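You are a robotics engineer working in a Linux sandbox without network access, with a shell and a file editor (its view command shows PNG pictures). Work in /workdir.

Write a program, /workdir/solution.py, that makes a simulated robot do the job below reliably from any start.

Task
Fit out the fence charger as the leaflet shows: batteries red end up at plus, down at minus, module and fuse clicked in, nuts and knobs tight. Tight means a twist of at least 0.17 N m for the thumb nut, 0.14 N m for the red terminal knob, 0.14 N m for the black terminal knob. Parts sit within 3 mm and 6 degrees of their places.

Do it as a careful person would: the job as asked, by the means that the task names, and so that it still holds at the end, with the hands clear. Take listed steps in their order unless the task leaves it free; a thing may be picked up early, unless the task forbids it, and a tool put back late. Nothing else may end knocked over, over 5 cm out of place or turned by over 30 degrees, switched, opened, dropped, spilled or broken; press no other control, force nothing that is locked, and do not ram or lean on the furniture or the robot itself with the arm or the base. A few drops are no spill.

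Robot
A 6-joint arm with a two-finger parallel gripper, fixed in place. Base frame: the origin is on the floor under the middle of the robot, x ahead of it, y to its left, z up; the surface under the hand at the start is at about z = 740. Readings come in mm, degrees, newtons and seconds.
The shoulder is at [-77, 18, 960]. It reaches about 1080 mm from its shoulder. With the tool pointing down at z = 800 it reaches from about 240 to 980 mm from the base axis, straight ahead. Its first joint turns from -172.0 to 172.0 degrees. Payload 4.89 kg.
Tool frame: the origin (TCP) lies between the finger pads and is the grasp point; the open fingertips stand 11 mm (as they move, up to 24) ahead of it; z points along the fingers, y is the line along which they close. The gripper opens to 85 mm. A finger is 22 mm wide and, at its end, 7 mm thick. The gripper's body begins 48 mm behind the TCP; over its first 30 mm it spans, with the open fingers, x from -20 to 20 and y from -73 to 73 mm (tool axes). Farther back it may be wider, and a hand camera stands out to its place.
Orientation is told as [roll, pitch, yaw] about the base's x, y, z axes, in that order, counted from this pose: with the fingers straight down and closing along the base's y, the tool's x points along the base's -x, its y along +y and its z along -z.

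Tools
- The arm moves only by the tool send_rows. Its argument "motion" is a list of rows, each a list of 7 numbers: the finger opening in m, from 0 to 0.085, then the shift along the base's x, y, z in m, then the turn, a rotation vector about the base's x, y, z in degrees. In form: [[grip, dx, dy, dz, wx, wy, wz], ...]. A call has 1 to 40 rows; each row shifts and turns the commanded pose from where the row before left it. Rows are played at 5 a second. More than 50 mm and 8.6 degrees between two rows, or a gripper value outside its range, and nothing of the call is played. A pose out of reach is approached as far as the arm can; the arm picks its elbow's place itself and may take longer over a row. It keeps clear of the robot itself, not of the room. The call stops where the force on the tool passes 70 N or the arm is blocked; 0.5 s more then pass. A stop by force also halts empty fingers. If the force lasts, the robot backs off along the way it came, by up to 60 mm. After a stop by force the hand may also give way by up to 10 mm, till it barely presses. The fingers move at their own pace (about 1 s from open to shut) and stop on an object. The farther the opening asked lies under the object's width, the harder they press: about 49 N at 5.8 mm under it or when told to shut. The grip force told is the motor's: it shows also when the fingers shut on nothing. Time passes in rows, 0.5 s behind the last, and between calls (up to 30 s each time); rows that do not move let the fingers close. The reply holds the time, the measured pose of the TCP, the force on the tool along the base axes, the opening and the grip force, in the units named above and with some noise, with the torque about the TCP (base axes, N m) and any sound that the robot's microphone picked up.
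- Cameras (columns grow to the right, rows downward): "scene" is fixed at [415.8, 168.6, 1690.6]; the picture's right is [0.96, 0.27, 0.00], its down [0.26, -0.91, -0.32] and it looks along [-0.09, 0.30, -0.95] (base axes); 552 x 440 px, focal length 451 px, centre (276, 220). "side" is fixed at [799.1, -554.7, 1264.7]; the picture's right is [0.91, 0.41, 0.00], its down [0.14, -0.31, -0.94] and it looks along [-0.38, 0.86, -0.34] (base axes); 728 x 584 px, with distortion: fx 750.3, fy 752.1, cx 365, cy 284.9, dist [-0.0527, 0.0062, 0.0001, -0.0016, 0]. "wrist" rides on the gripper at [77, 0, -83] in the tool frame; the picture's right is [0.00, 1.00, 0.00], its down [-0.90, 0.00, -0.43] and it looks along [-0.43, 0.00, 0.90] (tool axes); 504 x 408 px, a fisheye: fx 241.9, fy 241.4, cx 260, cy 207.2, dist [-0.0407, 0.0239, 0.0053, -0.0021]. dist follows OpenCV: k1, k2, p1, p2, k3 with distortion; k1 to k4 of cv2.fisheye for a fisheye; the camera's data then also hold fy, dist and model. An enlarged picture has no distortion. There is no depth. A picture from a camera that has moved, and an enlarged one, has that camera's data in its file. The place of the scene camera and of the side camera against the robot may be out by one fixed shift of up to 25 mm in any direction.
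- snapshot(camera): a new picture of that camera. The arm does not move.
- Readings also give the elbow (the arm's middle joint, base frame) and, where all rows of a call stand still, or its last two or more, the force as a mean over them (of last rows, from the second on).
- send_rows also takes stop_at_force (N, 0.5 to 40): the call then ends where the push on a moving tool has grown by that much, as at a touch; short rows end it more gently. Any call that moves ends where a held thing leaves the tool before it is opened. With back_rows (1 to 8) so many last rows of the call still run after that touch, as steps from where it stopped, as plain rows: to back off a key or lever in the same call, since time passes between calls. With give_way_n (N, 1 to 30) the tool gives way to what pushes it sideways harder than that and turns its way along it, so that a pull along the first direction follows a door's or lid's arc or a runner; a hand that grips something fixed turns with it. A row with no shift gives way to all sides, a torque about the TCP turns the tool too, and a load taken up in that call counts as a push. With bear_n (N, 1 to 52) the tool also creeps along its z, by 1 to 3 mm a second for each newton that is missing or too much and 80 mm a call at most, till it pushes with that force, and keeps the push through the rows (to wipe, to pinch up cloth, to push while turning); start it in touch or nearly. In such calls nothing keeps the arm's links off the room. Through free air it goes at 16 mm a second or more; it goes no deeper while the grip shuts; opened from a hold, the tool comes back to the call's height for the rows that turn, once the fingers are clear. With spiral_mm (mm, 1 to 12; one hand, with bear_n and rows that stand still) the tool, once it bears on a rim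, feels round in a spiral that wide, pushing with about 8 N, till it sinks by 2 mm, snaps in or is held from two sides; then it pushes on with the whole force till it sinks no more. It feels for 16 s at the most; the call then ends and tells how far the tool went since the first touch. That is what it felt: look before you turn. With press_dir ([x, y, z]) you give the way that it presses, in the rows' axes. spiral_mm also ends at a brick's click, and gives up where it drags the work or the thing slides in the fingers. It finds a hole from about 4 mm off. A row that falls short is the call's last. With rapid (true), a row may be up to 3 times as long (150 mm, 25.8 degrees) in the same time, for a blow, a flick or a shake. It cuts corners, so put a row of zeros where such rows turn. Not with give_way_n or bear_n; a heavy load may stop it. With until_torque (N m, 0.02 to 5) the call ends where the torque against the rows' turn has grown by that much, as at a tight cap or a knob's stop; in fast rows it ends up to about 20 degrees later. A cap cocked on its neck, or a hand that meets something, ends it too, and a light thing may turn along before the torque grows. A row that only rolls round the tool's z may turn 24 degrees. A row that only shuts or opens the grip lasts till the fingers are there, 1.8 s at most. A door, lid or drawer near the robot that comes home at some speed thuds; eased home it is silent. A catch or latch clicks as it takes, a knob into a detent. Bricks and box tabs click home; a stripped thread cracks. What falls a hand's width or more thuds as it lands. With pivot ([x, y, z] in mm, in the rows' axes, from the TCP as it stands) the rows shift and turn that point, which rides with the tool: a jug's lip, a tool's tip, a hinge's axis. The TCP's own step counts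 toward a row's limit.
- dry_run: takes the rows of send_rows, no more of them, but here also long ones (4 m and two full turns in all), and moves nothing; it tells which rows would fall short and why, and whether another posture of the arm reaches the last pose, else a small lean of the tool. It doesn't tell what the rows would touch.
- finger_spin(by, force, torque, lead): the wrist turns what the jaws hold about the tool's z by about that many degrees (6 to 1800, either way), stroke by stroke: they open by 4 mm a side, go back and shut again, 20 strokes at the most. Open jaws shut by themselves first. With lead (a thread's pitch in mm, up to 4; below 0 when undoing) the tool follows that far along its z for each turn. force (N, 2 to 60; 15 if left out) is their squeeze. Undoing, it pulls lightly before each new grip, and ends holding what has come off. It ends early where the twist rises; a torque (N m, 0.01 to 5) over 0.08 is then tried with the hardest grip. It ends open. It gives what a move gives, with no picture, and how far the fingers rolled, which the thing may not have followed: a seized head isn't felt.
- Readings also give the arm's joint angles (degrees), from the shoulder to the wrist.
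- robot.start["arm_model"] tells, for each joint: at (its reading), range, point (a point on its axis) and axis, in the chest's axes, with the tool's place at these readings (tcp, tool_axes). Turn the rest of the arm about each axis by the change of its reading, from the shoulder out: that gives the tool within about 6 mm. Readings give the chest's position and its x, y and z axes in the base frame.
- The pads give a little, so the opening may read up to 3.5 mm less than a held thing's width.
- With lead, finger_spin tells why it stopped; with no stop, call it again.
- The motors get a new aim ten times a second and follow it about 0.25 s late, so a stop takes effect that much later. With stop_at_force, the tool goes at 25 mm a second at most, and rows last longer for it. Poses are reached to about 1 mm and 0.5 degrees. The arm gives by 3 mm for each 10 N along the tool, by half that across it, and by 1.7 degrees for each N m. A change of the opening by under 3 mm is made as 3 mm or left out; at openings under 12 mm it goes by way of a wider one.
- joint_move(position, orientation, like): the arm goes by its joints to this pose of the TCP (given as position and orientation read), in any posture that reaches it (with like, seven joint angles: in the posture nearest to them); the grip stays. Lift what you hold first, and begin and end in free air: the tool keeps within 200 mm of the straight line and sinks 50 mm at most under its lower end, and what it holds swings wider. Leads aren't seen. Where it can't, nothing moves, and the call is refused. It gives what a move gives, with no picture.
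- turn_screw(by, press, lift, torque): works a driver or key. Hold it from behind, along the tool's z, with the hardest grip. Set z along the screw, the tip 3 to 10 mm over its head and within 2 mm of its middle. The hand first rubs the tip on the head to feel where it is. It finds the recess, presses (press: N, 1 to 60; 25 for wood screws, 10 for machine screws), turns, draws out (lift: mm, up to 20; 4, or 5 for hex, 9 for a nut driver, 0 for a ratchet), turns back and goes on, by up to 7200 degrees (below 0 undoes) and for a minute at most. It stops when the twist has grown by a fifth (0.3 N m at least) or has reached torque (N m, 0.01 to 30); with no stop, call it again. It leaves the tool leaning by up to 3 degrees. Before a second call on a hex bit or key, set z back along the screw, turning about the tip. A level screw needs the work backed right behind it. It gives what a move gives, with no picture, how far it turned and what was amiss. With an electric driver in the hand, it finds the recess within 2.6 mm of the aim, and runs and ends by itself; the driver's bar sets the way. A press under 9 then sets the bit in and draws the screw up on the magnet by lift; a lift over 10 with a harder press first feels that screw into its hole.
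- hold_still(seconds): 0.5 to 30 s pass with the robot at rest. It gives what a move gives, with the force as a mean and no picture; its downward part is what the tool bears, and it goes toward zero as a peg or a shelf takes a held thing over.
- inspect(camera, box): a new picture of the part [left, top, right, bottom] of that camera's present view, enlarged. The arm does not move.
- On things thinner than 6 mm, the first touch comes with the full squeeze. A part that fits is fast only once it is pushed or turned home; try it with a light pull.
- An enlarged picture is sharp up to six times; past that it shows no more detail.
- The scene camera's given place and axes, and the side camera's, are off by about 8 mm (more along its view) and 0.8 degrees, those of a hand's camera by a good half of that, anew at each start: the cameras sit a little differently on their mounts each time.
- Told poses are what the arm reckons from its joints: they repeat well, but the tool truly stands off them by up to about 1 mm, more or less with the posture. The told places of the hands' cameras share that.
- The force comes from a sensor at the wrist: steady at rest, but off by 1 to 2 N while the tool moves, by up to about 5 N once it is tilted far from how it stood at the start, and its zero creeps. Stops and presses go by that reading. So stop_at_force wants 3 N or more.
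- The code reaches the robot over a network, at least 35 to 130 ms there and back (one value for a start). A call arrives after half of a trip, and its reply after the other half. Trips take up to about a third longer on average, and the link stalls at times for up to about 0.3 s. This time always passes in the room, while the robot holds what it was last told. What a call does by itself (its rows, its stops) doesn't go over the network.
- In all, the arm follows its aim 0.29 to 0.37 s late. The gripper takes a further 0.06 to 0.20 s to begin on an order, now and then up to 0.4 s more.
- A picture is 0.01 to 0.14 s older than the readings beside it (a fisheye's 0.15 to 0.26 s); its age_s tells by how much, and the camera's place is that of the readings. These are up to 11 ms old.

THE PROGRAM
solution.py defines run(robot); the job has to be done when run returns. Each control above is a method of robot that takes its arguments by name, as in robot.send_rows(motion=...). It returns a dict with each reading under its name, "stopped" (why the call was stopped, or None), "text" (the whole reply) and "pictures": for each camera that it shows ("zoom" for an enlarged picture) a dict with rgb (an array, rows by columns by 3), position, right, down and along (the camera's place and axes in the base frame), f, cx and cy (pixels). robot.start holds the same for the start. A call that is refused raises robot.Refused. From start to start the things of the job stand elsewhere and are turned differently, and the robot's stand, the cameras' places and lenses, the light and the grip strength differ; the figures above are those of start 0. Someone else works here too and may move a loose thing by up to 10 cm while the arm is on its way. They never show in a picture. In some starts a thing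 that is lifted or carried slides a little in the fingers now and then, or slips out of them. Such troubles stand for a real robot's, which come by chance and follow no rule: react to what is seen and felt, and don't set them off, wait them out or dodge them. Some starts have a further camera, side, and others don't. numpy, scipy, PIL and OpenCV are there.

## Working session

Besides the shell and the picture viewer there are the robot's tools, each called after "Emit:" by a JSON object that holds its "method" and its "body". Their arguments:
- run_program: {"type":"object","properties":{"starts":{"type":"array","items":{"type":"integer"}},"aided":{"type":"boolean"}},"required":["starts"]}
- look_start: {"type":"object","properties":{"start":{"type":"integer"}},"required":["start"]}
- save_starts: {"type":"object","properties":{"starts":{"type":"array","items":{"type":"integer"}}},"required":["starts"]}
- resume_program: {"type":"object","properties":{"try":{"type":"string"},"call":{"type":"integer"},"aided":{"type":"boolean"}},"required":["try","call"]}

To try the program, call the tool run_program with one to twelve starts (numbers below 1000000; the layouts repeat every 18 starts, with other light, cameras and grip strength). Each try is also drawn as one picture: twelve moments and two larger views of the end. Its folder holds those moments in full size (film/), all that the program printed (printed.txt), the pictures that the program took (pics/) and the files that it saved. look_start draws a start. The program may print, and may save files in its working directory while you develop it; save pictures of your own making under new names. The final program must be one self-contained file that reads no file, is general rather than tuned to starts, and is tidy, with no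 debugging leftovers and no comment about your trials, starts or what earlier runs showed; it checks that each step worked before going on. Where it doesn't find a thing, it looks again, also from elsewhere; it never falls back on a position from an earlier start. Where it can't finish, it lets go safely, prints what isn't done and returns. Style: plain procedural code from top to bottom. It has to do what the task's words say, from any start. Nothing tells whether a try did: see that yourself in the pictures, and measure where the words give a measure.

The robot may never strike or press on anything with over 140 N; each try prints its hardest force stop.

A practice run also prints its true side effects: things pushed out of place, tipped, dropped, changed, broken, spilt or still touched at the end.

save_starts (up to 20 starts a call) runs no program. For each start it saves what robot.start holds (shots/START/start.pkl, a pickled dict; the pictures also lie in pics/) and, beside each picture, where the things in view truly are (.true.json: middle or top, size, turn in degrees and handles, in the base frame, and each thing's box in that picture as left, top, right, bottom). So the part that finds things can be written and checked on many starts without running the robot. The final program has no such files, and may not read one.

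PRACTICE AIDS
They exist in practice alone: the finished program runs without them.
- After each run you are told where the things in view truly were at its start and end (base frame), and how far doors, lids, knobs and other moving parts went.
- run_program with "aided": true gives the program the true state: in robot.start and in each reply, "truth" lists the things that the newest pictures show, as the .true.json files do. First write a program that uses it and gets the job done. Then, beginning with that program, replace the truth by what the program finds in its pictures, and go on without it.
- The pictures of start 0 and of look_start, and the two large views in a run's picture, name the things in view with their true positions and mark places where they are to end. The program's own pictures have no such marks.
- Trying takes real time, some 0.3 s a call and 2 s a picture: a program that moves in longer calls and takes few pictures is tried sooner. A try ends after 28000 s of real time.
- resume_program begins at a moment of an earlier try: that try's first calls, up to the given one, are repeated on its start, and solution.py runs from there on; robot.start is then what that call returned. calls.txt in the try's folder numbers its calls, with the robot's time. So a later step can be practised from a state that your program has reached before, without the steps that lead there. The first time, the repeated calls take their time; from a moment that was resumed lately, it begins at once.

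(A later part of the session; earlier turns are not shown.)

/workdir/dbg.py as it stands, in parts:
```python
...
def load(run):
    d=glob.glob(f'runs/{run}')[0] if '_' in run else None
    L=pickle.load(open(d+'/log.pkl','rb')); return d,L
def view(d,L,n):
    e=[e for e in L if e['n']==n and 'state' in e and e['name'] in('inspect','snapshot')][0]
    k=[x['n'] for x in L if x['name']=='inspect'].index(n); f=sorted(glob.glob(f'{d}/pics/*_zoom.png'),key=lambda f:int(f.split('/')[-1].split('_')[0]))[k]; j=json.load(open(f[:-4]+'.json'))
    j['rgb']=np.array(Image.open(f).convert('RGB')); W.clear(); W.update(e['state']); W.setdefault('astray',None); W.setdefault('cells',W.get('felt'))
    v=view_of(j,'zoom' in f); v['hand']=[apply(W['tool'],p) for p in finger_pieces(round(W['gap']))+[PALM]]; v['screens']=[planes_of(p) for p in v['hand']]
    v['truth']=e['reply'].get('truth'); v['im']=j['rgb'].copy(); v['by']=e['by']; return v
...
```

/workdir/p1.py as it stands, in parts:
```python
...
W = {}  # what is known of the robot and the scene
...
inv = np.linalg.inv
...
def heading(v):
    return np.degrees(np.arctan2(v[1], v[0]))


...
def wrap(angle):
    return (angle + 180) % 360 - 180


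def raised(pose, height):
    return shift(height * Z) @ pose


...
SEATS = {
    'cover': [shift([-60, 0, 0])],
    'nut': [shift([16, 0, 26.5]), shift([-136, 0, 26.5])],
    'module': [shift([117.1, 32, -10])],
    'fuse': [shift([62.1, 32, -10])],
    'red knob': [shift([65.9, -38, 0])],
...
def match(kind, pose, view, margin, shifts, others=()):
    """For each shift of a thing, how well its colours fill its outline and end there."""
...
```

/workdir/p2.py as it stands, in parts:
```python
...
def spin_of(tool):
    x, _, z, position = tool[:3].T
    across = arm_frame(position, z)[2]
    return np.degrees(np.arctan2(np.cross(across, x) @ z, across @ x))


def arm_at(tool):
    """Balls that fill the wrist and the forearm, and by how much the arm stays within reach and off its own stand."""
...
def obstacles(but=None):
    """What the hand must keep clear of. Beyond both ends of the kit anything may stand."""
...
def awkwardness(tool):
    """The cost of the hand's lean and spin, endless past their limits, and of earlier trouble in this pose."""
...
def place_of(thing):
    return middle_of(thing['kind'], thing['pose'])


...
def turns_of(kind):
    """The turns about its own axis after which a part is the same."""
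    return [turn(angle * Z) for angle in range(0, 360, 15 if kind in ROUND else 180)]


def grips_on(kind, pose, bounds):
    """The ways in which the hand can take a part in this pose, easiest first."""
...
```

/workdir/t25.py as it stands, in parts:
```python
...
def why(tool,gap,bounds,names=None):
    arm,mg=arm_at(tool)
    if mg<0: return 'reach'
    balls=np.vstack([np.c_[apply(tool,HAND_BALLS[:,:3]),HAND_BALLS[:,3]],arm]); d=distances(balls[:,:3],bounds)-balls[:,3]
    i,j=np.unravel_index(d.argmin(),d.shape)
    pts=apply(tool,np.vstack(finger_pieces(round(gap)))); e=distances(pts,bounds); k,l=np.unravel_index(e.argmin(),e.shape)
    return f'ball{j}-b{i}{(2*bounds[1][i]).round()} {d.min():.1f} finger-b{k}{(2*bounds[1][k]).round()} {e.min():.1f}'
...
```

View /workdir/v/a.png

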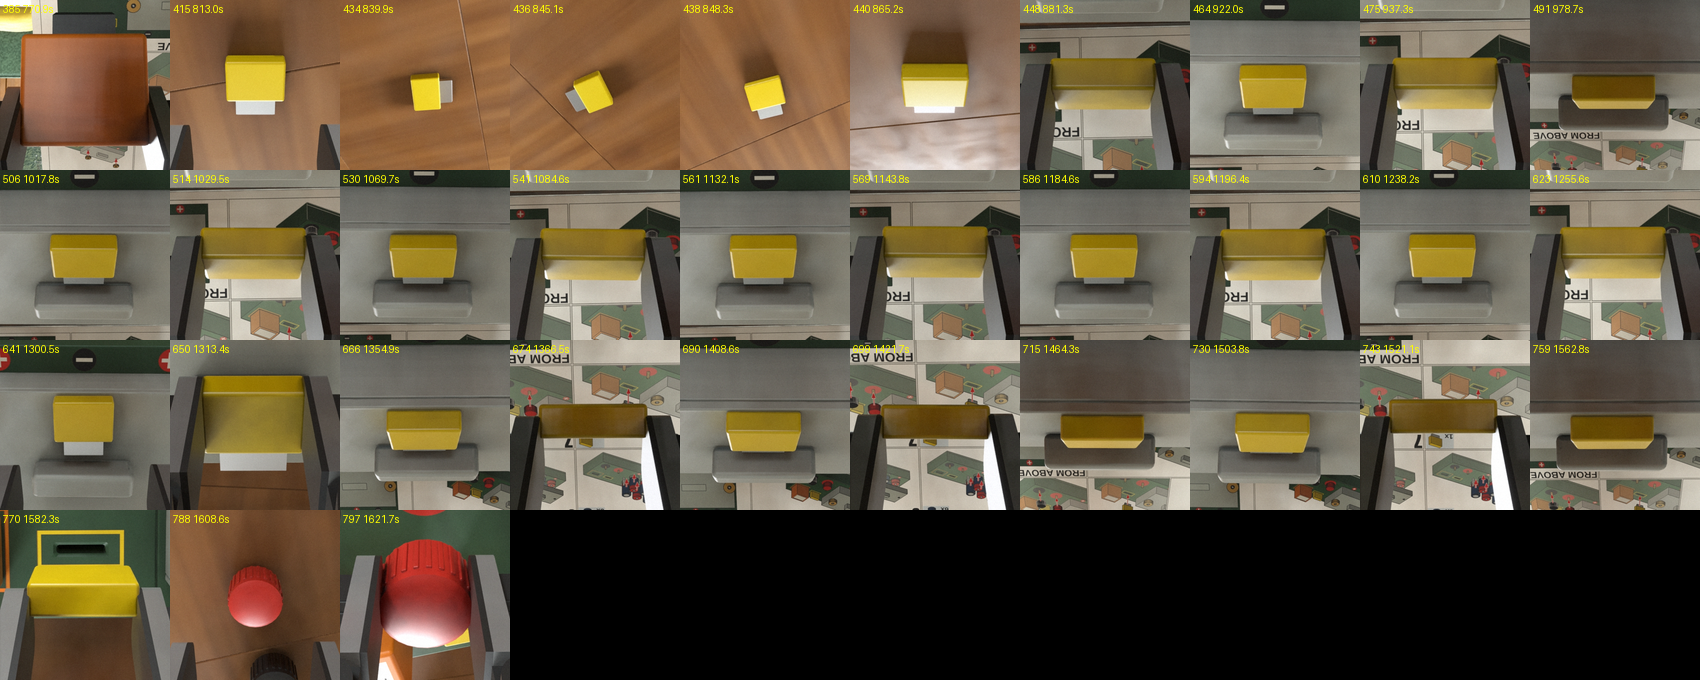

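```bash
cd /workdir && for f in 024_start405 022_start297 020_start261 018_start207; do [ -f runs/$f/log.txt ] && echo $f && sed -n "/== fit ('fuse/,/fitted fuse/p" runs/$f/log.txt | grep "fuse at\|close look\|Trying" | cut -c1-120; done; echo; for f in runs/02[0124]*; do echo -n "$(grep -c 'fuse at' $f/log.txt) "; done; echo; grep -h -A1 "fuse at.*lean 70" runs/02*/log.txt | grep close | awk '{printf "%s ",$NF}'
cat > t89.py <<'EOF'
from t25 import *
d,L=load('024_start405')
n=[e['n'] for e in L if e['name']=='inspect' and e['by'][-2]=='pick_up' and len(e['state']['fitted'])==10][-1]
v=view(d,L,n); th=[t for t in W['things'] if t['kind']=='fuse'][0]; print(n,place_of(th),(inv(W['case'])@th['pose']).round(2))
b=obstacles(but=th)
for g in grips_on('fuse',th['pose'],b):
    s=''
    for t in turns_of('fuse'):
      for short in (0,4):
        tool=raised(W['case']@SEATS['fuse'][0]@t@g['hold'],short); back=-tool[:3,2]; lean=np.degrees(np.arccos(back[2]))
        if lean<80: s+=f"\n      short {short} lean {lean:.0f} aside {wrap(heading(back)-heading(W['shoulder']-tool[:3,3])):.0f} spin {spin_of(tool):.0f} awk {awkwardness(tool):.1f} margin {arm_at(tool)[1]:.0f} "+why(tool,g['width']+6,b)
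    if s: print('  grip',g['width'],round(g['cost'],1),'lean',np.degrees(np.arccos(-g['tool'][2,2])).round(),'spin',round(spin_of(g['tool'])),s)
EOF
python t89.py
```

```text
024_start405
432 800s fuse at [784. 536. 745.] 0.89 grip 29 45 0.0 lean 0 rest True
434 803s   close look [-0.2  0.7  0.  -0.  -0.   0.7] 0.83
453 834s fuse at [444. 623. 819.] 0.98 grip 29 45 0.0 lean 70 rest False
455 839s   close look [-0.9 -0.6  0.   0.  -0.   0.3] 0.53
022_start297
605 1384s fuse at [812. 512. 745.] 0.96 grip 29 45 0.0 lean 35 rest True
607 1389s   close look [-0.8  0.1  0.   0.  -0.   0.2] 0.63
620 1408s Trying again: the fuse slipped out of the fingers.
633 1431s fuse at [754. 453. 744.] 0.89 grip 29 45 0.5 lean 0 rest True
635 1460s   close look [ 0.3 -0.3  0.   0.  -0.  -0.1] 0.88
658 1503s fuse at [445. 624. 819.] 0.94 grip 29 45 0.2 lean 55 rest True
660 1523s   close look [-1.1 -1.   0.   0.   0.  -0.6] 0.82
687 1569s fuse at [446. 625. 819.] 0.88 grip 29 45 1.4 lean 70 rest False
689 1589s   close look [ 0.3 -0.7  0.  -0.   0.  -0.1] 0.91
020_start261
384 739s fuse at [786. 538. 745.] 0.95 grip 29 45 0.0 lean 35 rest True
386 746s   close look [-0.4 -0.2  0.  -0.  -0.   0.1] 0.52
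403 776s fuse at [445. 626. 819.] 0.91 grip 29 45 1.3 lean 70 rest False
405 782s   close look [-0.2 -0.8  0.  -0.   0.   0.3] 0.85
018_start207

1 2 2 2 1 1 0 2 2 2 1 1 2 1 2 2 2 1 1 2 1 1 3 3 3 4 3 5 5 3 3 3 2 3 2 1 2 0 
0.7 0.56 0.92 0.85 0.7 0.7 0.79 0.72 0.67 0.71 0.87 0.91 0.66 0.7 0.65 0.7 0.56 0.53 0.84 455 [444.12 623.14 818.64] [[  1.    -0.     0.   -59.46]
 [  0.     0.    -1.   -11.9 ]
 [  0.     1.     0.    31.  ]
 [  0.     0.     0.     1.  ]]
  grip 29 0.0 lean 35.0 spin -2 
      short 0 lean 55 aside -179 spin -5 awk inf margin -142 reach
      short 4 lean 55 aside -179 spin -5 awk inf margin -142 reach
      short 0 lean 55 aside 1 spin 172 awk inf margin 275 ball0-b17[172.  92.  26.] 17.8 finger-b21[25. 25. 10.] -4.4
      short 4 lean 55 aside 1 spin 172 awk inf margin 277 ball0-b17[172.  92.  26.] 21.6 finger-b21[25. 25. 10.] -1.4
  grip 29 0.0 lean 45.0 spin -2 
      short 0 lean 45 aside -179 spin -6 awk inf margin -102 reach
      short 4 lean 45 aside -179 spin -6 awk inf margin -103 reach
      short 0 lean 45 aside 1 spin 170 awk inf margin 293 ball0-b21[25. 25. 10.] 25.9 finger-b21[25. 25. 10.] -3.2
      short 4 lean 45 aside 1 spin 170 awk inf margin 293 ball0-b21[25. 25. 10.] 28.9 finger-b21[25. 25. 10.] -1.6
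  grip 29 0.0 lean 55.0 spin -2 
      short 0 lean 35 aside -179 spin -7 awk inf margin -59 reach
      short 4 lean 35 aside -179 spin -7 awk inf margin -59 reach
      short 0 lean 35 aside 1 spin 169 awk inf margin 270 ball0-b21[25. 25. 10.] 28.9 finger-b21[25. 25. 10.] -0.4
      short 4 lean 35 aside 1 spin 169 awk inf margin 270 ball0-b21[25. 25. 10.] 32.4 finger-b21[25. 25. 10.] 0.1
  grip 29 0.0 lean 70.0 spin -1 
      short 0 lean 20 aside -179 spin -9 awk 4.0 margin 12 ball0-b23[44. 30. 38.] 41.5 finger-b23[44. 30. 38.] 1.5
      short 4 lean 20 aside -179 spin -9 awk 4.0 margin 11 ball0-b23[44. 30. 38.] 45.2 finger-b23[44. 30. 38.] 1.5
      short 0 lean 20 aside 1 spin 169 awk inf margin 218 ball0-b21[25. 25. 10.] 34.8 finger-b21[25. 25. 10.] 0.3
      short 4 lean 20 aside 1 spin 169 awk inf margin 218 ball0-b21[25. 25. 10.] 38.7 finger-b23[44. 30. 38.] 1.6
```

```bash
cd /workdir && python - <<'EOF'
import glob,re,collections
good=collections.defaultdict(list); bad=collections.defaultdict(list)
for f in sorted(glob.glob('runs/01[5-9]*/log.txt')+glob.glob('runs/02*/log.txt')):
    Ls=open(f).read().split('\n')
    for i,l in enumerate(Ls):
        if 'close look' in l:
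            k=re.match(r'\d+ \d+s ([a-z ]+) at',Ls[i-1])[1]; s=float(l.split()[-1])
            if 'no longer' in Ls[i+1]: bad[k].append((s,f[5:17],l.split()[0]))
            elif s<.6: good[k].append((s,'ok' if 'gripped' in Ls[i+1] and 'Trying' not in Ls[i+2] else 'X'))
for k in good: print(k,sorted(good[k])[:8])
for k in bad: print('BAD',k,sorted(bad[k]))
EOF
```

```text
module [(0.36, 'ok'), (0.38, 'X'), (0.42, 'X'), (0.49, 'ok'), (0.49, 'ok'), (0.49, 'ok'), (0.5, 'ok')]
black knob [(0.47, 'ok'), (0.48, 'ok'), (0.48, 'ok'), (0.48, 'ok'), (0.53, 'ok'), (0.58, 'ok'), (0.59, 'ok')]
battery [(0.52, 'ok'), (0.52, 'ok'), (0.53, 'ok'), (0.53, 'ok'), (0.54, 'ok'), (0.55, 'ok'), (0.56, 'ok'), (0.56, 'ok')]
nut [(0.37, 'X'), (0.49, 'ok'), (0.49, 'ok'), (0.51, 'X'), (0.52, 'ok'), (0.52, 'ok'), (0.53, 'X'), (0.53, 'X')]
fuse [(0.52, 'ok'), (0.52, 'ok'), (0.53, 'ok'), (0.56, 'ok'), (0.56, 'ok')]
BAD module [(0.0, '015_start9/l', '150'), (0.0, '017_start203', '237'), (0.0, '019_start238', '574'), (0.0, '022_start302', '581'), (0.1, '017_start202', '212'), (0.23, '015_start14/', '239'), (0.31, '015_start14/', '196'), (0.32, '015_start14/', '212'), (0.33, '015_start14/', '246')]
BAD black knob [(0.26, '015_start7/l', '374'), (0.28, '015_start7/l', '367'), (0.37, '022_start302', '921')]
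BAD cover [(0.0, '018_start206', '301'), (0.05, '019_start239', '254'), (0.36, '020_start252', '189')]
BAD red knob [(0.0, '019_start233', '772')]
BAD nut [(0.18, '021_start276', '246'), (0.29, '022_start296', '658'), (0.31, '022_start296', '635')]
```

```bash
cd /workdir && ls && wc -l p1.py p2.py && cat ed.py build.py stub.py
```

```text
__pycache__
bores.npy
build.py
cal.pkl
calls.py
caseviews.pkl
chaos_stub.py
core.py
dbg.py
dev.py
drops.pkl
e1.py
e2.py
e3.py
e4.py
e5.py
e6.py
e7.py
e8.py
e9.py
ed.py
exp_drop.py
final.py
final_v1.py
final_v2.py
geo.py
geo2.py
geo3.py
holds.pkl
hover.pkl
lay.py
lib0.py
mont.py
p1.py
p2.py
pics
pics.py
pol.py
reach.npy
res.py
runs
shots
show.py
sim.py
solution.py
start0
stub.py
t1.py
t10.py
t11.py
t12.py
t13.py
t14.py
t2.py
t20.py
t21.py
t22.py
t23.py
t24.py
t25.py
t26.py
t27.py
t28.py
t29.py
t3.py
t30.py
t4.py
t40.py
t41.py
t42.py
t43.py
t44.py
t45.py
t46.py
t47.py
t48.py
t49.py
t5.py
t50.py
t51.py
t52.py
t53.py
t54.py
t6.py
t60.py
t61.py
t62.py
t63.py
t64.py
t65.py
t66.py
t7.py
t70.py
t71.py
t72.py
t73.py
t74.py
t75.py
t76.py
t77.py
t78.py
t79.py
t8.py
t80.py
t81.py
t82.py
t83.py
t84.py
t85.py
t86.py
t87.py
t88.py
t89.py
t9.py
threaded.pkl
v
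vis.py
x0.npy
  613 p1.py
 1138 p2.py
 1751 total
def edit(path,*pairs):
    s=open(path).read()
    for a,b in zip(pairs[::2],pairs[1::2]):
        assert s.count(a)==1,(s.count(a),a)
        s=s.replace(a,b)
    open(path,'w').write(s)
    open('/workdir/core.py','w').write(open('/workdir/p1.py').read()+open('/workdir/p2.py').read())
def between(path,a,b,new):
    s=open(path).read(); assert s.count(a)==1,(s.count(a),a); i=s.index(a); j=s.index(b,i+1)
    open(path,'w').write(s[:i]+new+s[j:]); edit(path)
import re,py_compile,sys
src=open('p1.py').read()+open('p2.py').read()
out='\n'.join(l for l in src.split('\n') if not l.rstrip().endswith('# dbg'))
open('final.py','w').write(out)
py_compile.compile('final.py',doraise=True)
print(len(out.split('\n')),'lines; long:',[i+1 for i,l in enumerate(out.split('\n')) if len(l)>120])
import sys; sys.path.insert(0,'/workdir')
import dev
def run(robot): dev.go(robot)
```

```bash
cd /workdir && cat p1.py
```

```text
"""Fits out the fence charger: batteries, cover, thumb nuts, pulse module, fuse and terminal knobs.

Everything is measured with the hand camera, which is first calibrated on the markings of the case.
Each part is found by its colour, located by fitting its outline, measured again in the hand,
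and set in by feel. Grips and paths are checked against a model of the hand, the arm and the scene.
"""
import functools
import itertools

import cv2
import numpy as np
from scipy.optimize import least_squares
from scipy.spatial import ConvexHull
from scipy.spatial.transform import Rotation

W = {}  # what is known of the robot and the scene


# ------------------------------------------------------------------ geometry
# Lengths are in mm and angles in degrees. Poses are 4 x 4 matrices.
# A twist is a shift followed by a rotation vector.

X, Y, Z = np.eye(3)
FREE = np.eye(6)
ON_TABLE = FREE[[0, 1, 5]]
UPRIGHT_MOVES = FREE[[0, 1, 2, 5]]
inv = np.linalg.inv
norm = np.linalg.norm


def shift(v):
    pose = np.eye(4)
    pose[:3, 3] = v
    return pose


def turn(v):
    pose = np.eye(4)
    pose[:3, :3] = cv2.Rodrigues(np.radians(v))[0]
    return pose


def turn_of(pose):
    return Rotation.from_matrix(pose[:3, :3]).as_rotvec(degrees=True)


def apply(pose, points):
    return np.asarray(points) @ pose[:3, :3].T + pose[:3, 3]


def heading(v):
    return np.degrees(np.arctan2(v[1], v[0]))


def towards(angle):
    return turn(angle * Z)[:3, 0]


def wrap(angle):
    return (angle + 180) % 360 - 180


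def raised(pose, height):
    return shift(height * Z) @ pose


def nudged(pose, twist):
    """The pose shifted by twist[:3] and turned about its own origin by twist[3:]."""
    result = turn(twist[3:]) @ pose
    result[:3, 3] = pose[:3, 3] + twist[:3]
    return result


def twist_between(a, b):
    return np.r_[b[:3, 3] - a[:3, 3], turn_of(b @ inv(a))]


def level_grid(middle, half, step):
    d = np.arange(-half, half + step / 2, step)
    x, y = np.meshgrid(d, d)
    return np.dstack([x, y, 0 * x]) + middle


def block(length, width, low, high, x=0., y=0., bevel=0.):
    half = np.array([length, width, high - low]) / 2
    signs = np.array([[i, j, k] for i in (-1, 1) for j in (-1, 1) for k in (-1, 1)])
    corners = np.vstack([signs * (half - bevel * (1 - axis)) for axis in (X, Y, Z)])
    return np.unique(corners + [x, y, (low + high) / 2], axis=0)


def lathe(profile, x=0., y=0.):
    a = np.radians(np.arange(0, 360, 10))
    return np.vstack([np.c_[x + r * np.cos(a), y + r * np.sin(a), z + 0 * a] for r, z in profile])


def planes_of(points):
    return np.unique(ConvexHull(points).equations.round(6), axis=0)


def solid(points, colour=None):
    """A convex piece. Only pieces with a colour are looked for in pictures."""
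    return dict(points=points, colour=colour, planes=planes_of(points), face=0)


def mark(points, colour=None, face=1):
    """A flat outline, seen from above (face 1) or from below (face -1)."""
    return dict(points=points, colour=colour, planes=None, face=face)


# ------------------------------------------------------------------ the kit
# A part's origin is the middle of its lower end, with z up (a battery's red end is its top).
# The case's origin is the middle of its top, with x towards the sockets.

UPRIGHT, ON_SIDE, ON_EDGE, UPTURNED = np.eye(4), turn(90 * X), turn(90 * Y), turn(180 * X)
CASE_HEIGHT = 48.
BORES = [(x, y) for y in (-23.6, 23.6) for x in (-107.2, -60., -12.8)]
SIGNS = [(x, np.sign(y) * 54.1) for x, y in BORES]
BORE_DEPTH, BATTERY_LENGTH = 39.8, 61.5
SEATS = {
    'cover': [shift([-60, 0, 0])],
    'nut': [shift([16, 0, 26.5]), shift([-136, 0, 26.5])],
    'module': [shift([117.1, 32, -10])],
    'fuse': [shift([62.1, 32, -10])],
    'red knob': [shift([65.9, -38, 0])],
    'black knob': [shift([122.1, -38, 0])],
}
# How far over its seat a part first meets what it goes onto or into.
ENTRY = {'battery': BORE_DEPTH, 'cover': 18.5, 'nut': 15.5, 'module': 10, 'fuse': 10, 'red knob': 16, 'black knob': 16}
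THREADED = ('nut', 'red knob', 'black knob')
ROUND = ('battery', *THREADED)
PLUGS = ('module', 'fuse')
# How far over its seat a part may be let go.
SHORT_OF_SEAT = {'battery': (10, 15, 20, 25, 29), 'cover': (0,), 'nut': (6,), 'module': (0, 4), 'fuse': (0, 4),
                 'red knob': (6,), 'black knob': (6,)}
LEAST_TWIST = {'nut': .17, 'red knob': .14, 'black knob': .14}  # N m

KNOB = [(13, 4.3), (13.3, 15.7), (12.7, 20.4), (9.5, 21.3), (5.7, 21.9), (1, 22.2)]
LEAFLET_FRONT = np.array([[x, y, z] for x in (-210., 210.) for y, z in ((0, 0), (149, 265))])
SHAPES = {
    'case': [solid(block(300, 124, -CASE_HEIGHT, 0), 'green')]
    + [solid(lathe([(3, 0), (3, 42)], *seat[:2, 3])) for seat in SEATS['nut']]
    + [solid(lathe([(3, 0), (3, 16)], *SEATS[c + ' knob'][0][:2, 3])) for c in ('red', 'black')]
    + [mark(lathe([(17, 0)], *SEATS[c + ' knob'][0][:2, 3]), c) for c in ('red', 'black')]
    + [mark(lathe([(6.4, 0)], *xy)) for xy in SIGNS]
    + [mark(block(length - line, width - line, 0, 0, *SEATS[kind][0][:2, 3]))
       for kind, length, width in (('module', 50.7, 36.7), ('fuse', 36.7, 16.7)) for line in (0, 4.4)],
    'battery': [solid(lathe([(15.6, 0), (16.55, 1), (16.55, 41.5)]), 'blue'),
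                solid(lathe([(16.55, 41.5), (16.55, 58.6), (15.6, 59.6)]), 'red'),
                mark(lathe([(4.65, BATTERY_LENGTH)])), mark(lathe([(11, 0)]), face=-1)],
    'cover': [solid(block(172, 92, 0, 26.5, bevel=.4), 'grey'), solid(block(50, 14, 26.5, 42.5))]
    + [mark(lathe([(3.75, 26.5)], x)) for x in (-76, 76)],
    'nut': [solid(lathe([(12.3, 4), (12.3, 14)]), 'brass'), solid(lathe([(8, 0), (8, 4)]), 'brass'),
            mark(lathe([(12.28, 14)]), 'brass'), mark(lathe([(4.2, 14)])),
            mark(lathe([(12.28, 4)]), 'brass', -1), mark(lathe([(8, 0)]), face=-1), mark(lathe([(4.2, 0)]), face=-1)],
    **{f'{colour} knob': [solid(lathe(KNOB), colour), solid(lathe([(8, 0), (8, 4.3)]), colour),
                          mark(lathe(KNOB[2:3])), mark(lathe([(8, 0)]), face=-1), mark(lathe([(3.9, 0)]), face=-1)]
       for colour in ('red', 'black')},
    'module': [solid(block(43.9, 29.7, 10, 48, bevel=1.1), 'orange'), solid(block(24.2, 8, 0, 10, bevel=.3), 'black'),
               mark(block(35.8, 21.6, 48, 48), 'grey')],
    'fuse': [solid(block(29, 8.9, 10, 32, bevel=.75), 'yellow'), solid(block(20, 2.5, .6, 10), 'grey')],
    'holder': [solid(block(56, 112, 0, 16), 'brown'),
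               mark(block(25.5, 9.5, 16, 16, y=30), 'dark'), mark(block(22, 4.5, 16, 16, y=-30), 'dark')],
    'leaflet': [mark(LEAFLET_FRONT, 'grey'), solid(np.vstack([LEAFLET_FRONT, LEAFLET_FRONT[::2] + 193 * Y]))],
}

# Ranges of log(red / green), log(blue / green) and log(green), counted from the table's wood.
COLOURS = {
    'wood': [(-.05, .05), (-.08, .15), (-.7, .6)],
    'brown': [(-.02, .12), (.14, .22), (-1.2, -.08)],
    'dark': [(-.4, .3), (-.1, .5), (-3., -.7)],
    'green': [(-.8, -.52), (.05, .22), (-1., .5)],
    'blue': [(-.85, -.48), (.54, 1.), (-.8, .8)],
    'red': [(.35, 1.), (.15, .42), (-1., .5)],
    'brass': [(-.26, -.07), (-.45, -.18), (-.3, 1.2)],
    'wood in brass': [(-.08, .18), (-.85, -.42), (-.5, .1)],
    'orange': [(.11, .35), (-.5, -.13), (-.4, .8)],
    'yellow': [(-.42, -.19), (-1.6, -.42), (.1, 1.3)],
    'black': [(-.42, -.24), (.28, .48), (-1.6, -.1)],
    'grey': [(-.44, -.28), (.27, .46), (.25, 1.4)],
}
# The colour and width of the patch that gives each loose thing away.
PATCHES = {
    'battery': ('blue', 28), 'cover': ('grey', 80), 'module': ('orange', 34), 'fuse': ('yellow', 14),
    'nut': ('brass', 20), 'red knob': ('red', 20), 'black knob': ('black', 18), 'holder': ('brown', 50),
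}
LEAST_SCORE = {'battery': .55, 'cover': .7, 'module': .46, 'fuse': .55, 'nut': .45, 'red knob': .55, 'black knob': .48,
               'holder': .35}
# How a thing may rest, likeliest first: orientation, height of its origin over the table,
# and the turn about the vertical after which it looks the same.
KNOB_RESTS = [(UPRIGHT, 0, 0), (turn(85 * X), 11.2, 360), (UPTURNED, 22, 0), (turn(42 * X), 5.3, 360)]
RESTS = {
    'battery': [(ON_SIDE, 22, 360), (ON_SIDE, 16.5, 360), (UPRIGHT, 0, 0), (UPTURNED, 60, 0)],
    'cover': [(UPRIGHT, 0, 180)],
    'nut': [(UPRIGHT, 0, 0), (ON_SIDE, 11.5, 360), (UPTURNED, 14, 0), (turn(45 * X), 5.6, 360)],
    'module': [(ON_SIDE, 15, 360), (UPRIGHT, 6, 180), (ON_EDGE, 22, 360), (UPTURNED, 48, 180)],
    'fuse': [(ON_SIDE, 4.5, 360), (UPRIGHT, 6, 180)],
    'red knob': KNOB_RESTS, 'black knob': KNOB_RESTS,
    'holder': [(UPRIGHT, 0, 360)],
}
# How a part may be set down on the table.
SET_DOWN = {kind: rests[:2 if kind in THREADED else 1] for kind, rests in RESTS.items()}
SET_DOWN.update(battery=RESTS['battery'][1:2], module=RESTS['module'][::2])
# Lying on the cover, the fuse can be taken with an almost level hand and so be set in almost upright.
FUSE_ON_COVER = [shift([-60, -33, 31]) @ turn(yaw * Z) @ ON_SIDE @ shift(-21 * Z) for yaw in (0, 25, -25, 45, -45)]
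# How a part is gripped: its widths along its own y and x, and the heights on its axis at which
# the fingers take it from its top, from its side and from its bottom.
KNOB_GRIP = ((25, 25), (13, 12, 12))
GRIPS = {
    'battery': ((33, 33), (44.5, 30, 15.5)), 'cover': ((14, None), (35, 35, 35)), 'nut': ((24, 24), (8, 9, 9)),
    'module': ((30, 44), (36, 29, 24)), 'fuse': ((9, 29), (25.5, 22, 20)),
    'red knob': KNOB_GRIP, 'black knob': KNOB_GRIP,
}


def size_of(kind):
    return np.ptp(np.vstack([piece['points'] for piece in SHAPES[kind]]), axis=0).max()


def length_of(kind):
    return max(piece['points'][:, 2].max() for piece in SHAPES[kind])


def middle_of(kind, pose):
    body = SHAPES[kind][0]['points']
    return apply(pose, (body.min(0) + body.max(0)) / 2)


def solids_of(kind):
    return [piece for piece in SHAPES[kind] if not piece['face']]


def planes_at(things):
    return [piece['planes'] @ inv(pose) for kind, pose in things for piece in solids_of(kind)]


def corners_at(things):
    return [apply(pose, piece['points']) for kind, pose in things for piece in solids_of(kind)]


def fitted_parts():
    return [(kind, W['case'] @ seat) for kind, seat in W['fitted']]


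# ------------------------------------------------------------------ measuring in pictures

def view_of(picture, on_hand):
    told = shift(picture['position'])
    told[:3, :3] = Rotation.from_matrix([picture['right'], picture['down'], picture['along']]).as_matrix().T
    return dict(rgb=picture['rgb'].astype(np.float32), told=told, on_hand=on_hand, hand=[], screens=[],
                f=picture['f'], centre=np.array([picture['cx'], picture['cy']]))


def eye_of(view):
    return view['told'] @ W['mount'] if view['on_hand'] else view['told']


def project(view, points):
    c = apply(inv(eye_of(view)), points)
    return view['f'] * c[..., :2] / np.maximum(c[..., 2:], 1.) + view['centre']


def on_level(view, pixel, height):
    eye = eye_of(view)
    ray = eye[:3, :3] @ np.r_[(pixel - view['centre']) / view['f'], 1]
    return eye[:3, 3] + ray * (height - eye[2, 3]) / min(ray[2], -.05)


def scale_at(view, point):
    """Pixels per mm."""
    return view['f'] / max(apply(inv(eye_of(view)), point)[2], 1.)


def frame_of(view):
    return np.array(view['rgb'].shape[1::-1])


def in_frame(view, pixels, margin=0.):
    return ((pixels > margin) & (pixels < frame_of(view) - 1 - margin)).all(-1)


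def sample(image, pixels):
    pixels = pixels.astype(np.float32)
    return cv2.remap(image, pixels[..., 0], pixels[..., 1], cv2.INTER_LINEAR, borderMode=cv2.BORDER_REPLICATE)


def covered(view, bodies):
    """A mask of the pixels that these convex bodies take up."""
    mask = np.zeros(view['rgb'].shape[:2], np.uint8)
    for corners in bodies:
        pixels = np.clip(project(view, corners), -1e4, 1e4).astype(np.int32)
        cv2.fillConvexPoly(mask, cv2.convexHull(pixels), 1)
    return cv2.dilate(mask, np.ones((5, 5), np.uint8)) > 0


def colour_map(view, name):
    """How well each pixel matches a colour, from 0 to 1."""
    if 'tones' not in view:
        rgb = cv2.GaussianBlur(view['rgb'], (0, 0), 1.)
        r, g, b = np.log(rgb + 6).transpose(2, 0, 1)
        tones = np.dstack([r - g, b - g, g])
        wood = (abs(tones[..., 0] - .42) < .14) & (abs(tones[..., 1] + .48) < .2) & (rgb[..., 0] < 245)
        if wood.mean() > .25:
            W['wood'] = np.median(tones[wood], axis=0)
        sums = np.dstack([(tones - W['wood']) * wood[..., None], np.float32(wood)])[::8, ::8]
        sums = cv2.resize(cv2.GaussianBlur(sums, (0, 0), 6), wood.shape[::-1])
        view['tones'] = tones - W['wood'] - sums[..., :3] / (sums[..., 3:] + .1)
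        view['clipped'], view['washed'] = rgb[..., 0] > 246, rgb[..., 1] > 248
    if name not in view:
        low, high = np.array(COLOURS[name], np.float32).T
        under, over = np.maximum(low - view['tones'], 0), np.maximum(view['tones'] - high, 0)
        if name in ('orange', 'yellow', 'red'):  # a clipped channel hides how strong these are
            under[..., 0] *= np.where(view['clipped'], .08, 1)
            over[..., 1] *= np.where(view['clipped'], .3, 1)
        view[name] = np.exp(-(((under + over) / np.float32([.06, .08, .15])) ** 2).sum(2))
        if name in ('yellow', 'grey'):  # in sunlight these wash out to white
            view[name] = np.maximum(view[name], np.float32(.8) * view['washed'])
        if name == 'brass':  # upright faces mirror the table
            view[name] = np.maximum(view[name], np.float32(.8) * colour_map(view, 'wood in brass'))
    return view[name]


def screened(eye, points, planes):
    """Which points a convex body hides from the eye."""
    a = planes[:, :3] @ eye + planes[:, 3] + .3
    b = points @ planes[:, :3].T + planes[:, 3] + .3
    t = a / np.where(abs(a - b) < 1e-9, 1e-9, a - b)
    enter = np.where((a > 0) & (b <= 0), t, 0).max(1)
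    leave = np.where((a <= 0) & (b > 0), t, 1).min(1)
    return (enter < leave) & ~((a > 0) & (b > 0)).any(1)


def outline(kind, pose, view, others=()):
    """Points on a thing's outlines: places, pixels, outward normals, piece numbers, and which are in sight."""
    eye = eye_of(view)[:3, 3]
    own_eye = apply(inv(pose), eye)
    found = [np.zeros((0, 6))]
    for number, piece in enumerate(SHAPES[kind]):
        points = piece['points']
        if (own_eye[2] - points[0, 2]) * piece['face'] < 10 if piece['face'] else not piece['colour']:
            continue
        pixels = project(view, apply(pose, points))
        first = cv2.convexHull(pixels.astype(np.float32), returnPoints=False)[:, 0]
        second = np.roll(first, -1)
        side = pixels[second] - pixels[first]
        ends = np.r_[0, np.cumsum(norm(side, axis=1))]
        count = int(np.clip(ends[-1] / 5, 10, 90))
        k, share = np.divmod(np.interp((np.arange(count) + .5) / count * ends[-1], ends, np.arange(len(ends))), 1)
        k = k.astype(int)
        own = points[first[k]] + share[:, None] * (points[second[k]] - points[first[k]])
        hidden = np.zeros(count, bool)
        for other in solids_of(kind):
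            if other is not piece:  # there is no edge to see in front of a piece of the same colour
                blends = not piece['face'] and other['colour'] == piece['colour']
                hidden |= screened(own_eye, own + blends * (own - own_eye), other['planes'])
        normals = side[k, ::-1] * [1, -1] / norm(side[k], axis=1)[:, None]
        found.append(np.c_[apply(pose, own), normals, np.full(count, number)][~hidden])
    found = np.vstack(found)
    places = found[:, :3]
    pixels = project(view, places)
    seen = in_frame(view, pixels, 3)
    for planes in (*view['screens'], *others):
        seen &= ~screened(eye, places, planes)
    return places, pixels, found[:, 3:5], found[:, 5].astype(int), seen


def edge_offsets(view, pixels, normals, reach):
    """How far along each normal the clearest colour edge lies, and how strong it is."""
    s = np.arange(-reach - 1.5, reach + 1.6, .5)
    line = pixels[:, None] + s[:, None] * normals[:, None]
    along = (normals[:, ::-1] * [1, -1])[:, None]
    profile = sum(sample(view['rgb'], line + k * along) for k in (-1, 0, 1)) / 3
    strength = norm(profile[:, 4:] - profile[:, :-4], axis=2)
    s = s[2:-2]
    rows = np.arange(len(pixels))
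    k = (strength * np.exp(-.5 * (s / reach) ** 2))[:, 1:-1].argmax(1) + 1
    a, b, c = strength[rows, k - 1], strength[rows, k], strength[rows, k + 1]
    return s[k] + .5 * np.clip(.5 * (a - c) / np.minimum(a - 2 * b + c, -1e-6), -1, 1), b


def refine(kind, pose, views, freedoms, reach, others=(), calibrate=False):
    """Moves a thing along the given twists till its outlines lie on edges within reach (mm) in the views.

    A shorter twist is a stiffer freedom. Gives the pose and the share of the outline with an edge
    under it. With calibrate, the hand camera's seat on its mount is adjusted as well.
    """
    moved = np.zeros(len(freedoms) + 6 * calibrate)
    support = 0.
    for share in (1, 1, .6, .4, .25, .15, .15):
        rows = []
        for view in views:
            places, pixels, normals, _, seen = outline(kind, pose, view, others)
            if seen.sum() < 8:
                continue
            places, normals, eye = places[seen], normals[seen], eye_of(view)
            c = apply(inv(eye), places)
            scales = view['f'] / c[:, 2]
            span = max(2.5, share * reach * np.median(scales))
            offsets, strength = edge_offsets(view, pixels[seen], normals, span)
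            own = scales[:, None] * np.c_[normals, -(normals * c[:, :2]).sum(1) / c[:, 2]]
            world = own @ eye[:3, :3].T
            slope = np.c_[world, np.radians(np.cross(places - pose[:3, 3], world))] @ freedoms.T
            if calibrate:
                slope = np.c_[slope, -own, -np.radians(np.cross(c, own))]
            rows.append((slope, offsets, np.clip((strength - 6) / 25, 0, 1), scales, np.full(len(c), span)))
        if not rows:
            return pose, 0.
        slope, miss, weight, scales, spans = map(np.concatenate, zip(*rows))
        step = np.zeros(len(moved))
        for tolerance in (1., .5, .25, .25):
            w = weight / (1 + ((miss - slope @ step) / np.maximum(.5, tolerance * spans)) ** 2)
            step = np.linalg.solve(slope.T @ (w[:, None] * slope) + .05 * np.eye(len(step)),
                                   slope.T @ (w * miss) - .05 * moved)
        moved += step
        pose = nudged(pose, step[:len(freedoms)] @ freedoms)
        if calibrate:
            W['mount'] = W['mount'] @ shift(step[-6:-3]) @ turn(step[-3:])
        support = np.mean((abs(miss - slope @ step) < np.maximum(1.2, .3 * scales)) & (weight > .3))
    return pose, support


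def match(kind, pose, view, margin, shifts, others=()):
    """For each shift of a thing, how well its colours fill its outline and end there."""
    places, _, normals, numbers, seen = outline(kind, pose, view, others)
    total, count = np.zeros(len(shifts)), 0
    for number, piece in enumerate(SHAPES[kind]):
        use = (numbers == number) & seen
        if piece['colour'] and use.any():
            pixels = project(view, places[use] + shifts[:, None])
            across = normals[use] * max(1.5, margin * scale_at(view, places[use].mean(0)))
            inner, outer = pixels - across, pixels + across
            likeness = colour_map(view, piece['colour'])
            contrast = np.clip(norm(sample(view['rgb'], inner) - sample(view['rgb'], outer), axis=2) / 40, 0, 1)
            total += (contrast * (.25 + .75 * sample(likeness, inner)) * (1 - .7 * sample(likeness, outer))).sum(1)
            count += use.sum()
    return total / max(count, 1) * min(1, seen.sum() / (.6 * len(seen) + 1))


def best_match(kind, poses, view, reach, others=(), margin=None, plane=UPRIGHT, freedoms=ON_TABLE):
    """The best of these poses, each tried within reach in the plane and then fitted, and its score."""
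    margin = margin or np.clip(size_of(kind) / 14, 1.8, 7)
    shifts = level_grid(np.zeros(3), margin * np.ceil(reach / margin), margin).reshape(-1, 3) @ plane[:3, :3].T
    scores = np.array([match(kind, pose, view, margin, shifts, others) for pose in poses])
    i, k = np.unravel_index(scores.argmax(), scores.shape)
    starts = [shift(shifts[k]) @ poses[i]] + list(poses) * int(len(poses) == 1 and shifts[k].any())
    if scores[i, k] < .15:
        return starts[0], 0.
    fits = [refine(kind, pose, [view], freedoms, 1.2 * margin, others) for pose in starts]
    return max(((pose, np.sqrt(support * match(kind, pose, view, 1.8, np.zeros((1, 3)), others)[0]))
                for pose, support in fits), key=lambda fit: fit[1])


def right_way_up(kind, pose, view):
    """False if a knob shows a hole in what should be its top, or none in what should be its bottom."""
    eye = apply(inv(pose), eye_of(view)[:3, 3])
    if 'knob' not in kind or abs(eye[2]) < .7 * norm(eye):
        return True
    rings = apply(pose, [lathe([(radius, length_of(kind) * (eye[2] > 0))]) for radius in (1.2, 6.2)])
    inner, outer = np.median(sample(view['rgb'], project(view, rings)).sum(2), axis=1)
    return (inner < .6 * outer) == (eye[2] < 0)


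def identify(kind, view, pixel, level, others):
    """The likeliest pose of a thing that rests on this level and is seen about this pixel, and its score."""
    results = []
    for rank, (orientation, height, period) in enumerate(RESTS[kind]):
        rest = raised(orientation, level + height)
        middle = middle_of(kind, rest)
        place = on_level(view, pixel, middle[2])
        poses = [shift(place) @ turn(yaw * Z) @ shift(-middle) @ rest for yaw in range(0, max(period, 1), 12)]
        pose, score = best_match(kind, poses, view, .35 * PATCHES[kind][1] + 3, others)
        results.append((pose, score - .012 * rank - .15 * (not right_way_up(kind, pose, view))))
    return max(results, key=lambda result: result[1])


def possible(kind, pose):
    """False if a loose part in this pose would reach into the table or the case, or is the cover on its handle."""
    bodies, case = corners_at([(kind, pose)]), planes_at([('case', W['case'])])[0]
    sunk = max(W['table'] - np.vstack(bodies)[:, 2].min(), -(bodies[0] @ case[:, :3].T + case[:, 3]).max(1).min())
    return sunk < 3.5 and (kind != 'cover' or pose[2, 2] > .5)


def fit_freely(kind, guess, views, others):
    """The pose in which a thing near the guessed one, lying any way up, best explains the views, and its score."""
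    place, margin = middle_of(kind, guess), np.clip(size_of(kind) / 14, 2.5, 7)
    cube = np.array(list(itertools.product(range(-10, 11), repeat=3)))
    votes = 1.
    for view in views:
        likeness = colour_map(view, PATCHES[kind][0])
        likeness = cv2.GaussianBlur(likeness, (0, 0), PATCHES[kind][1] * scale_at(view, place) / 4)
        votes = votes * sample(likeness, project(view, place + 3 * cube[None]))[0]
    middle = place + 3 * cube[votes.argmax()]
    tumbled = [turn(v) for v in Rotation.random(250 if kind in ROUND else 800, 0).as_rotvec(degrees=True)]
    resting = [[turn(yaw * Z) @ rest for yaw in range(0, max(period, 1), 12)] for rest, _, period in RESTS[kind]]
    groups = [[shift(middle) @ orientation @ shift(-middle_of(kind, UPRIGHT)) for orientation in orientations]
              for orientations in [tumbled] + resting]
    level = np.vstack(corners_at([(kind, guess)]))[:, 2].min()
    for pose in [guess] + [identify(kind, view, project(view, place), level, others)[0] for view in views]:
        groups.append([raised(pose, height) for height in range(0, 30, 4)])
    shifts = margin * cube[(abs(cube) < [2, 2, 3]).all(1)]
    results = []
    for poses in groups:
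        scores = np.array([sum(match(kind, pose, view, margin, shifts, others) for view in views) for pose in poses])
        for i in np.argsort(-scores.max(1))[:10 if poses is groups[0] else 2]:
            pose = shift(shifts[scores[i].argmax()]) @ poses[i]
            for reach in (1.6 * margin, 2.5):
                pose, support = refine(kind, pose, views, FREE, reach, others)
            colours = np.mean([match(kind, pose, view, 1.8, np.zeros((1, 3)), others) for view in views])
            doubts = np.mean([not right_way_up(kind, pose, view) for view in views])
            results.append((pose, np.sqrt(support * colours) * possible(kind, pose) - .25 * doubts))
    return max(results, key=lambda result: result[1])


def table_mask(view):
    wood = cv2.morphologyEx(np.uint8(colour_map(view, 'wood') > .5), cv2.MORPH_OPEN, np.ones((9, 9), np.uint8))
    mask = np.zeros_like(wood)
    if wood.any():
        cv2.fillConvexPoly(mask, cv2.convexHull(cv2.findNonZero(wood)), 1)
    return mask > 0


def patches(view, kind, allowed):
    """The pixels at which patches of the kind's colour stand out, clearest first."""
    colour, width = PATCHES[kind]
    scale = scale_at(view, on_level(view, frame_of(view) / 2, W['table']))
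    size = max(3, int(width * scale))
    likeness = colour_map(view, colour) * allowed
    share = cv2.blur(likeness, (size, size)) - .8 * cv2.blur(likeness, (3 * size, 3 * size))
    share = cv2.GaussianBlur(share, (0, 0), size / 6)
    found = []
    while len(found) < 8 and share.max() > .15:
        row, column = np.unravel_index(share.argmax(), share.shape)
        found.append(np.array([column, row], float))
        cv2.circle(share, (int(column), int(row)), int(1.25 * max(size, 20 * scale)), 0, -1)
    return found


def things_in(view):
    """The loose things in a view, and a mask of the table that it shows."""
    fixed = [('case', W['case']), ('leaflet', W['leaflet'])] + fitted_parts()
    shown = table_mask(view) & ~covered(view, view['hand'] + corners_at(fixed))
    allowed = shown.copy()
    things = []
    for kind in PATCHES:
        for pixel in patches(view, kind, allowed):
            if not allowed[int(pixel[1]), int(pixel[0])]:
                continue
            before = [(t['kind'], t['pose']) for t in things if t['kind'] != kind]
            pose, score = identify(kind, view, pixel, W['table'], planes_at(fixed[:1] + before))
            if score > LEAST_SCORE[kind] - .15 * (kind == W['astray']):
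                things.append(dict(kind=kind, pose=pose, score=score))
                if score > .65:
                    allowed &= ~covered(view, corners_at([(kind, pose)]))
    return things, shown


def green_patch(view):
    """Middle, heading and area of the largest green patch at the height of the case's top."""
    grid = level_grid(on_level(view, frame_of(view) / 2, W['table'] + CASE_HEIGHT), 750, 3.)
    pixels = project(view, grid)
    green = np.uint8((sample(colour_map(view, 'green'), pixels) > .4) & in_frame(view, pixels))
    green = cv2.morphologyEx(green, cv2.MORPH_CLOSE, np.ones((3, 3), np.uint8))
    rims = cv2.findContours(green, cv2.RETR_EXTERNAL, cv2.CHAIN_APPROX_SIMPLE)[0]
    if not rims:
        return None, 0., 0.
    rim = max(rims, key=cv2.contourArea)
    (x, y), (a, b), angle = cv2.minAreaRect(rim)
    return grid[0, 0] + [3 * x, 3 * y, 0], angle + 90 * (b > a), 9 * cv2.contourArea(rim)


def case_in(view):
    middle, yaw, area = green_patch(view)
    if area < 12000:
        return None, 0.
    results = []
    for flip in (0, 180):
        poses = [shift(middle) @ turn((yaw + flip + extra) * Z) for extra in range(-9, 10, 3)]
        pose = best_match('case', poses, view, 24, margin=4.)[0]
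        results.append(refine('case', pose, [view], UPRIGHT_MOVES, 4.))
    return max(results, key=lambda result: result[1])


def reconcile(views):
    """Finds the case in each view by itself, and seats the hand camera so that the views agree; gives the case."""
    corners, poses = block(300, 124, 0, 0), [W['case'] @ turn(yaw * Z) for yaw in (-3, 0, 3)]
    seen = [project(view, apply(best_match('case', poses, view, 44, margin=4.)[0], corners)) for view in views]

    def misses(x):
        W['mount'] = shift(x[:3]) @ turn(x[3:6])
        places = apply(nudged(W['case'], x[6:] @ UPRIGHT_MOVES), corners)
        return np.r_[np.ravel([project(view, places) for view in views]) - np.ravel(seen), x[:3] / 2, x[3:6] * 4]

    x = least_squares(misses, np.zeros(10), loss='soft_l1', f_scale=4.).x
    W['mount'] = shift(x[:3]) @ turn(x[3:6])
    return nudged(W['case'], x[6:] @ UPRIGHT_MOVES)


def plus_bores(view, case):
    """Which bores are marked with a red plus; None unless all six signs are plain."""
    rings = np.array([lathe([(5.2, 0)], *xy) for xy in SIGNS])
    pixels = project(view, apply(case, rings))
    r, g, _ = sample(view['rgb'], pixels).mean(1).T + 6
    redness = np.log(r / g)
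    if in_frame(view, pixels).all() and ((redness > .4) | (abs(redness) < .25)).all():
        return list(redness > .4)
    return None


def battery_shows(view, seat):
    """Whether the right end of a battery, red or bare metal, is seen over this seat's bore."""
    rings = [lathe([ring], *seat[:2, 3]) for ring in ((7.5, 21), (21, 0))]
    end, around = np.log(np.median(sample(view['rgb'], project(view, apply(W['case'], rings))), axis=1) + 6)
    red = end[0] - end[1] > .5
    return red if seat[2, 2] > 0 else not red and end[1] - around[1] > .4
```

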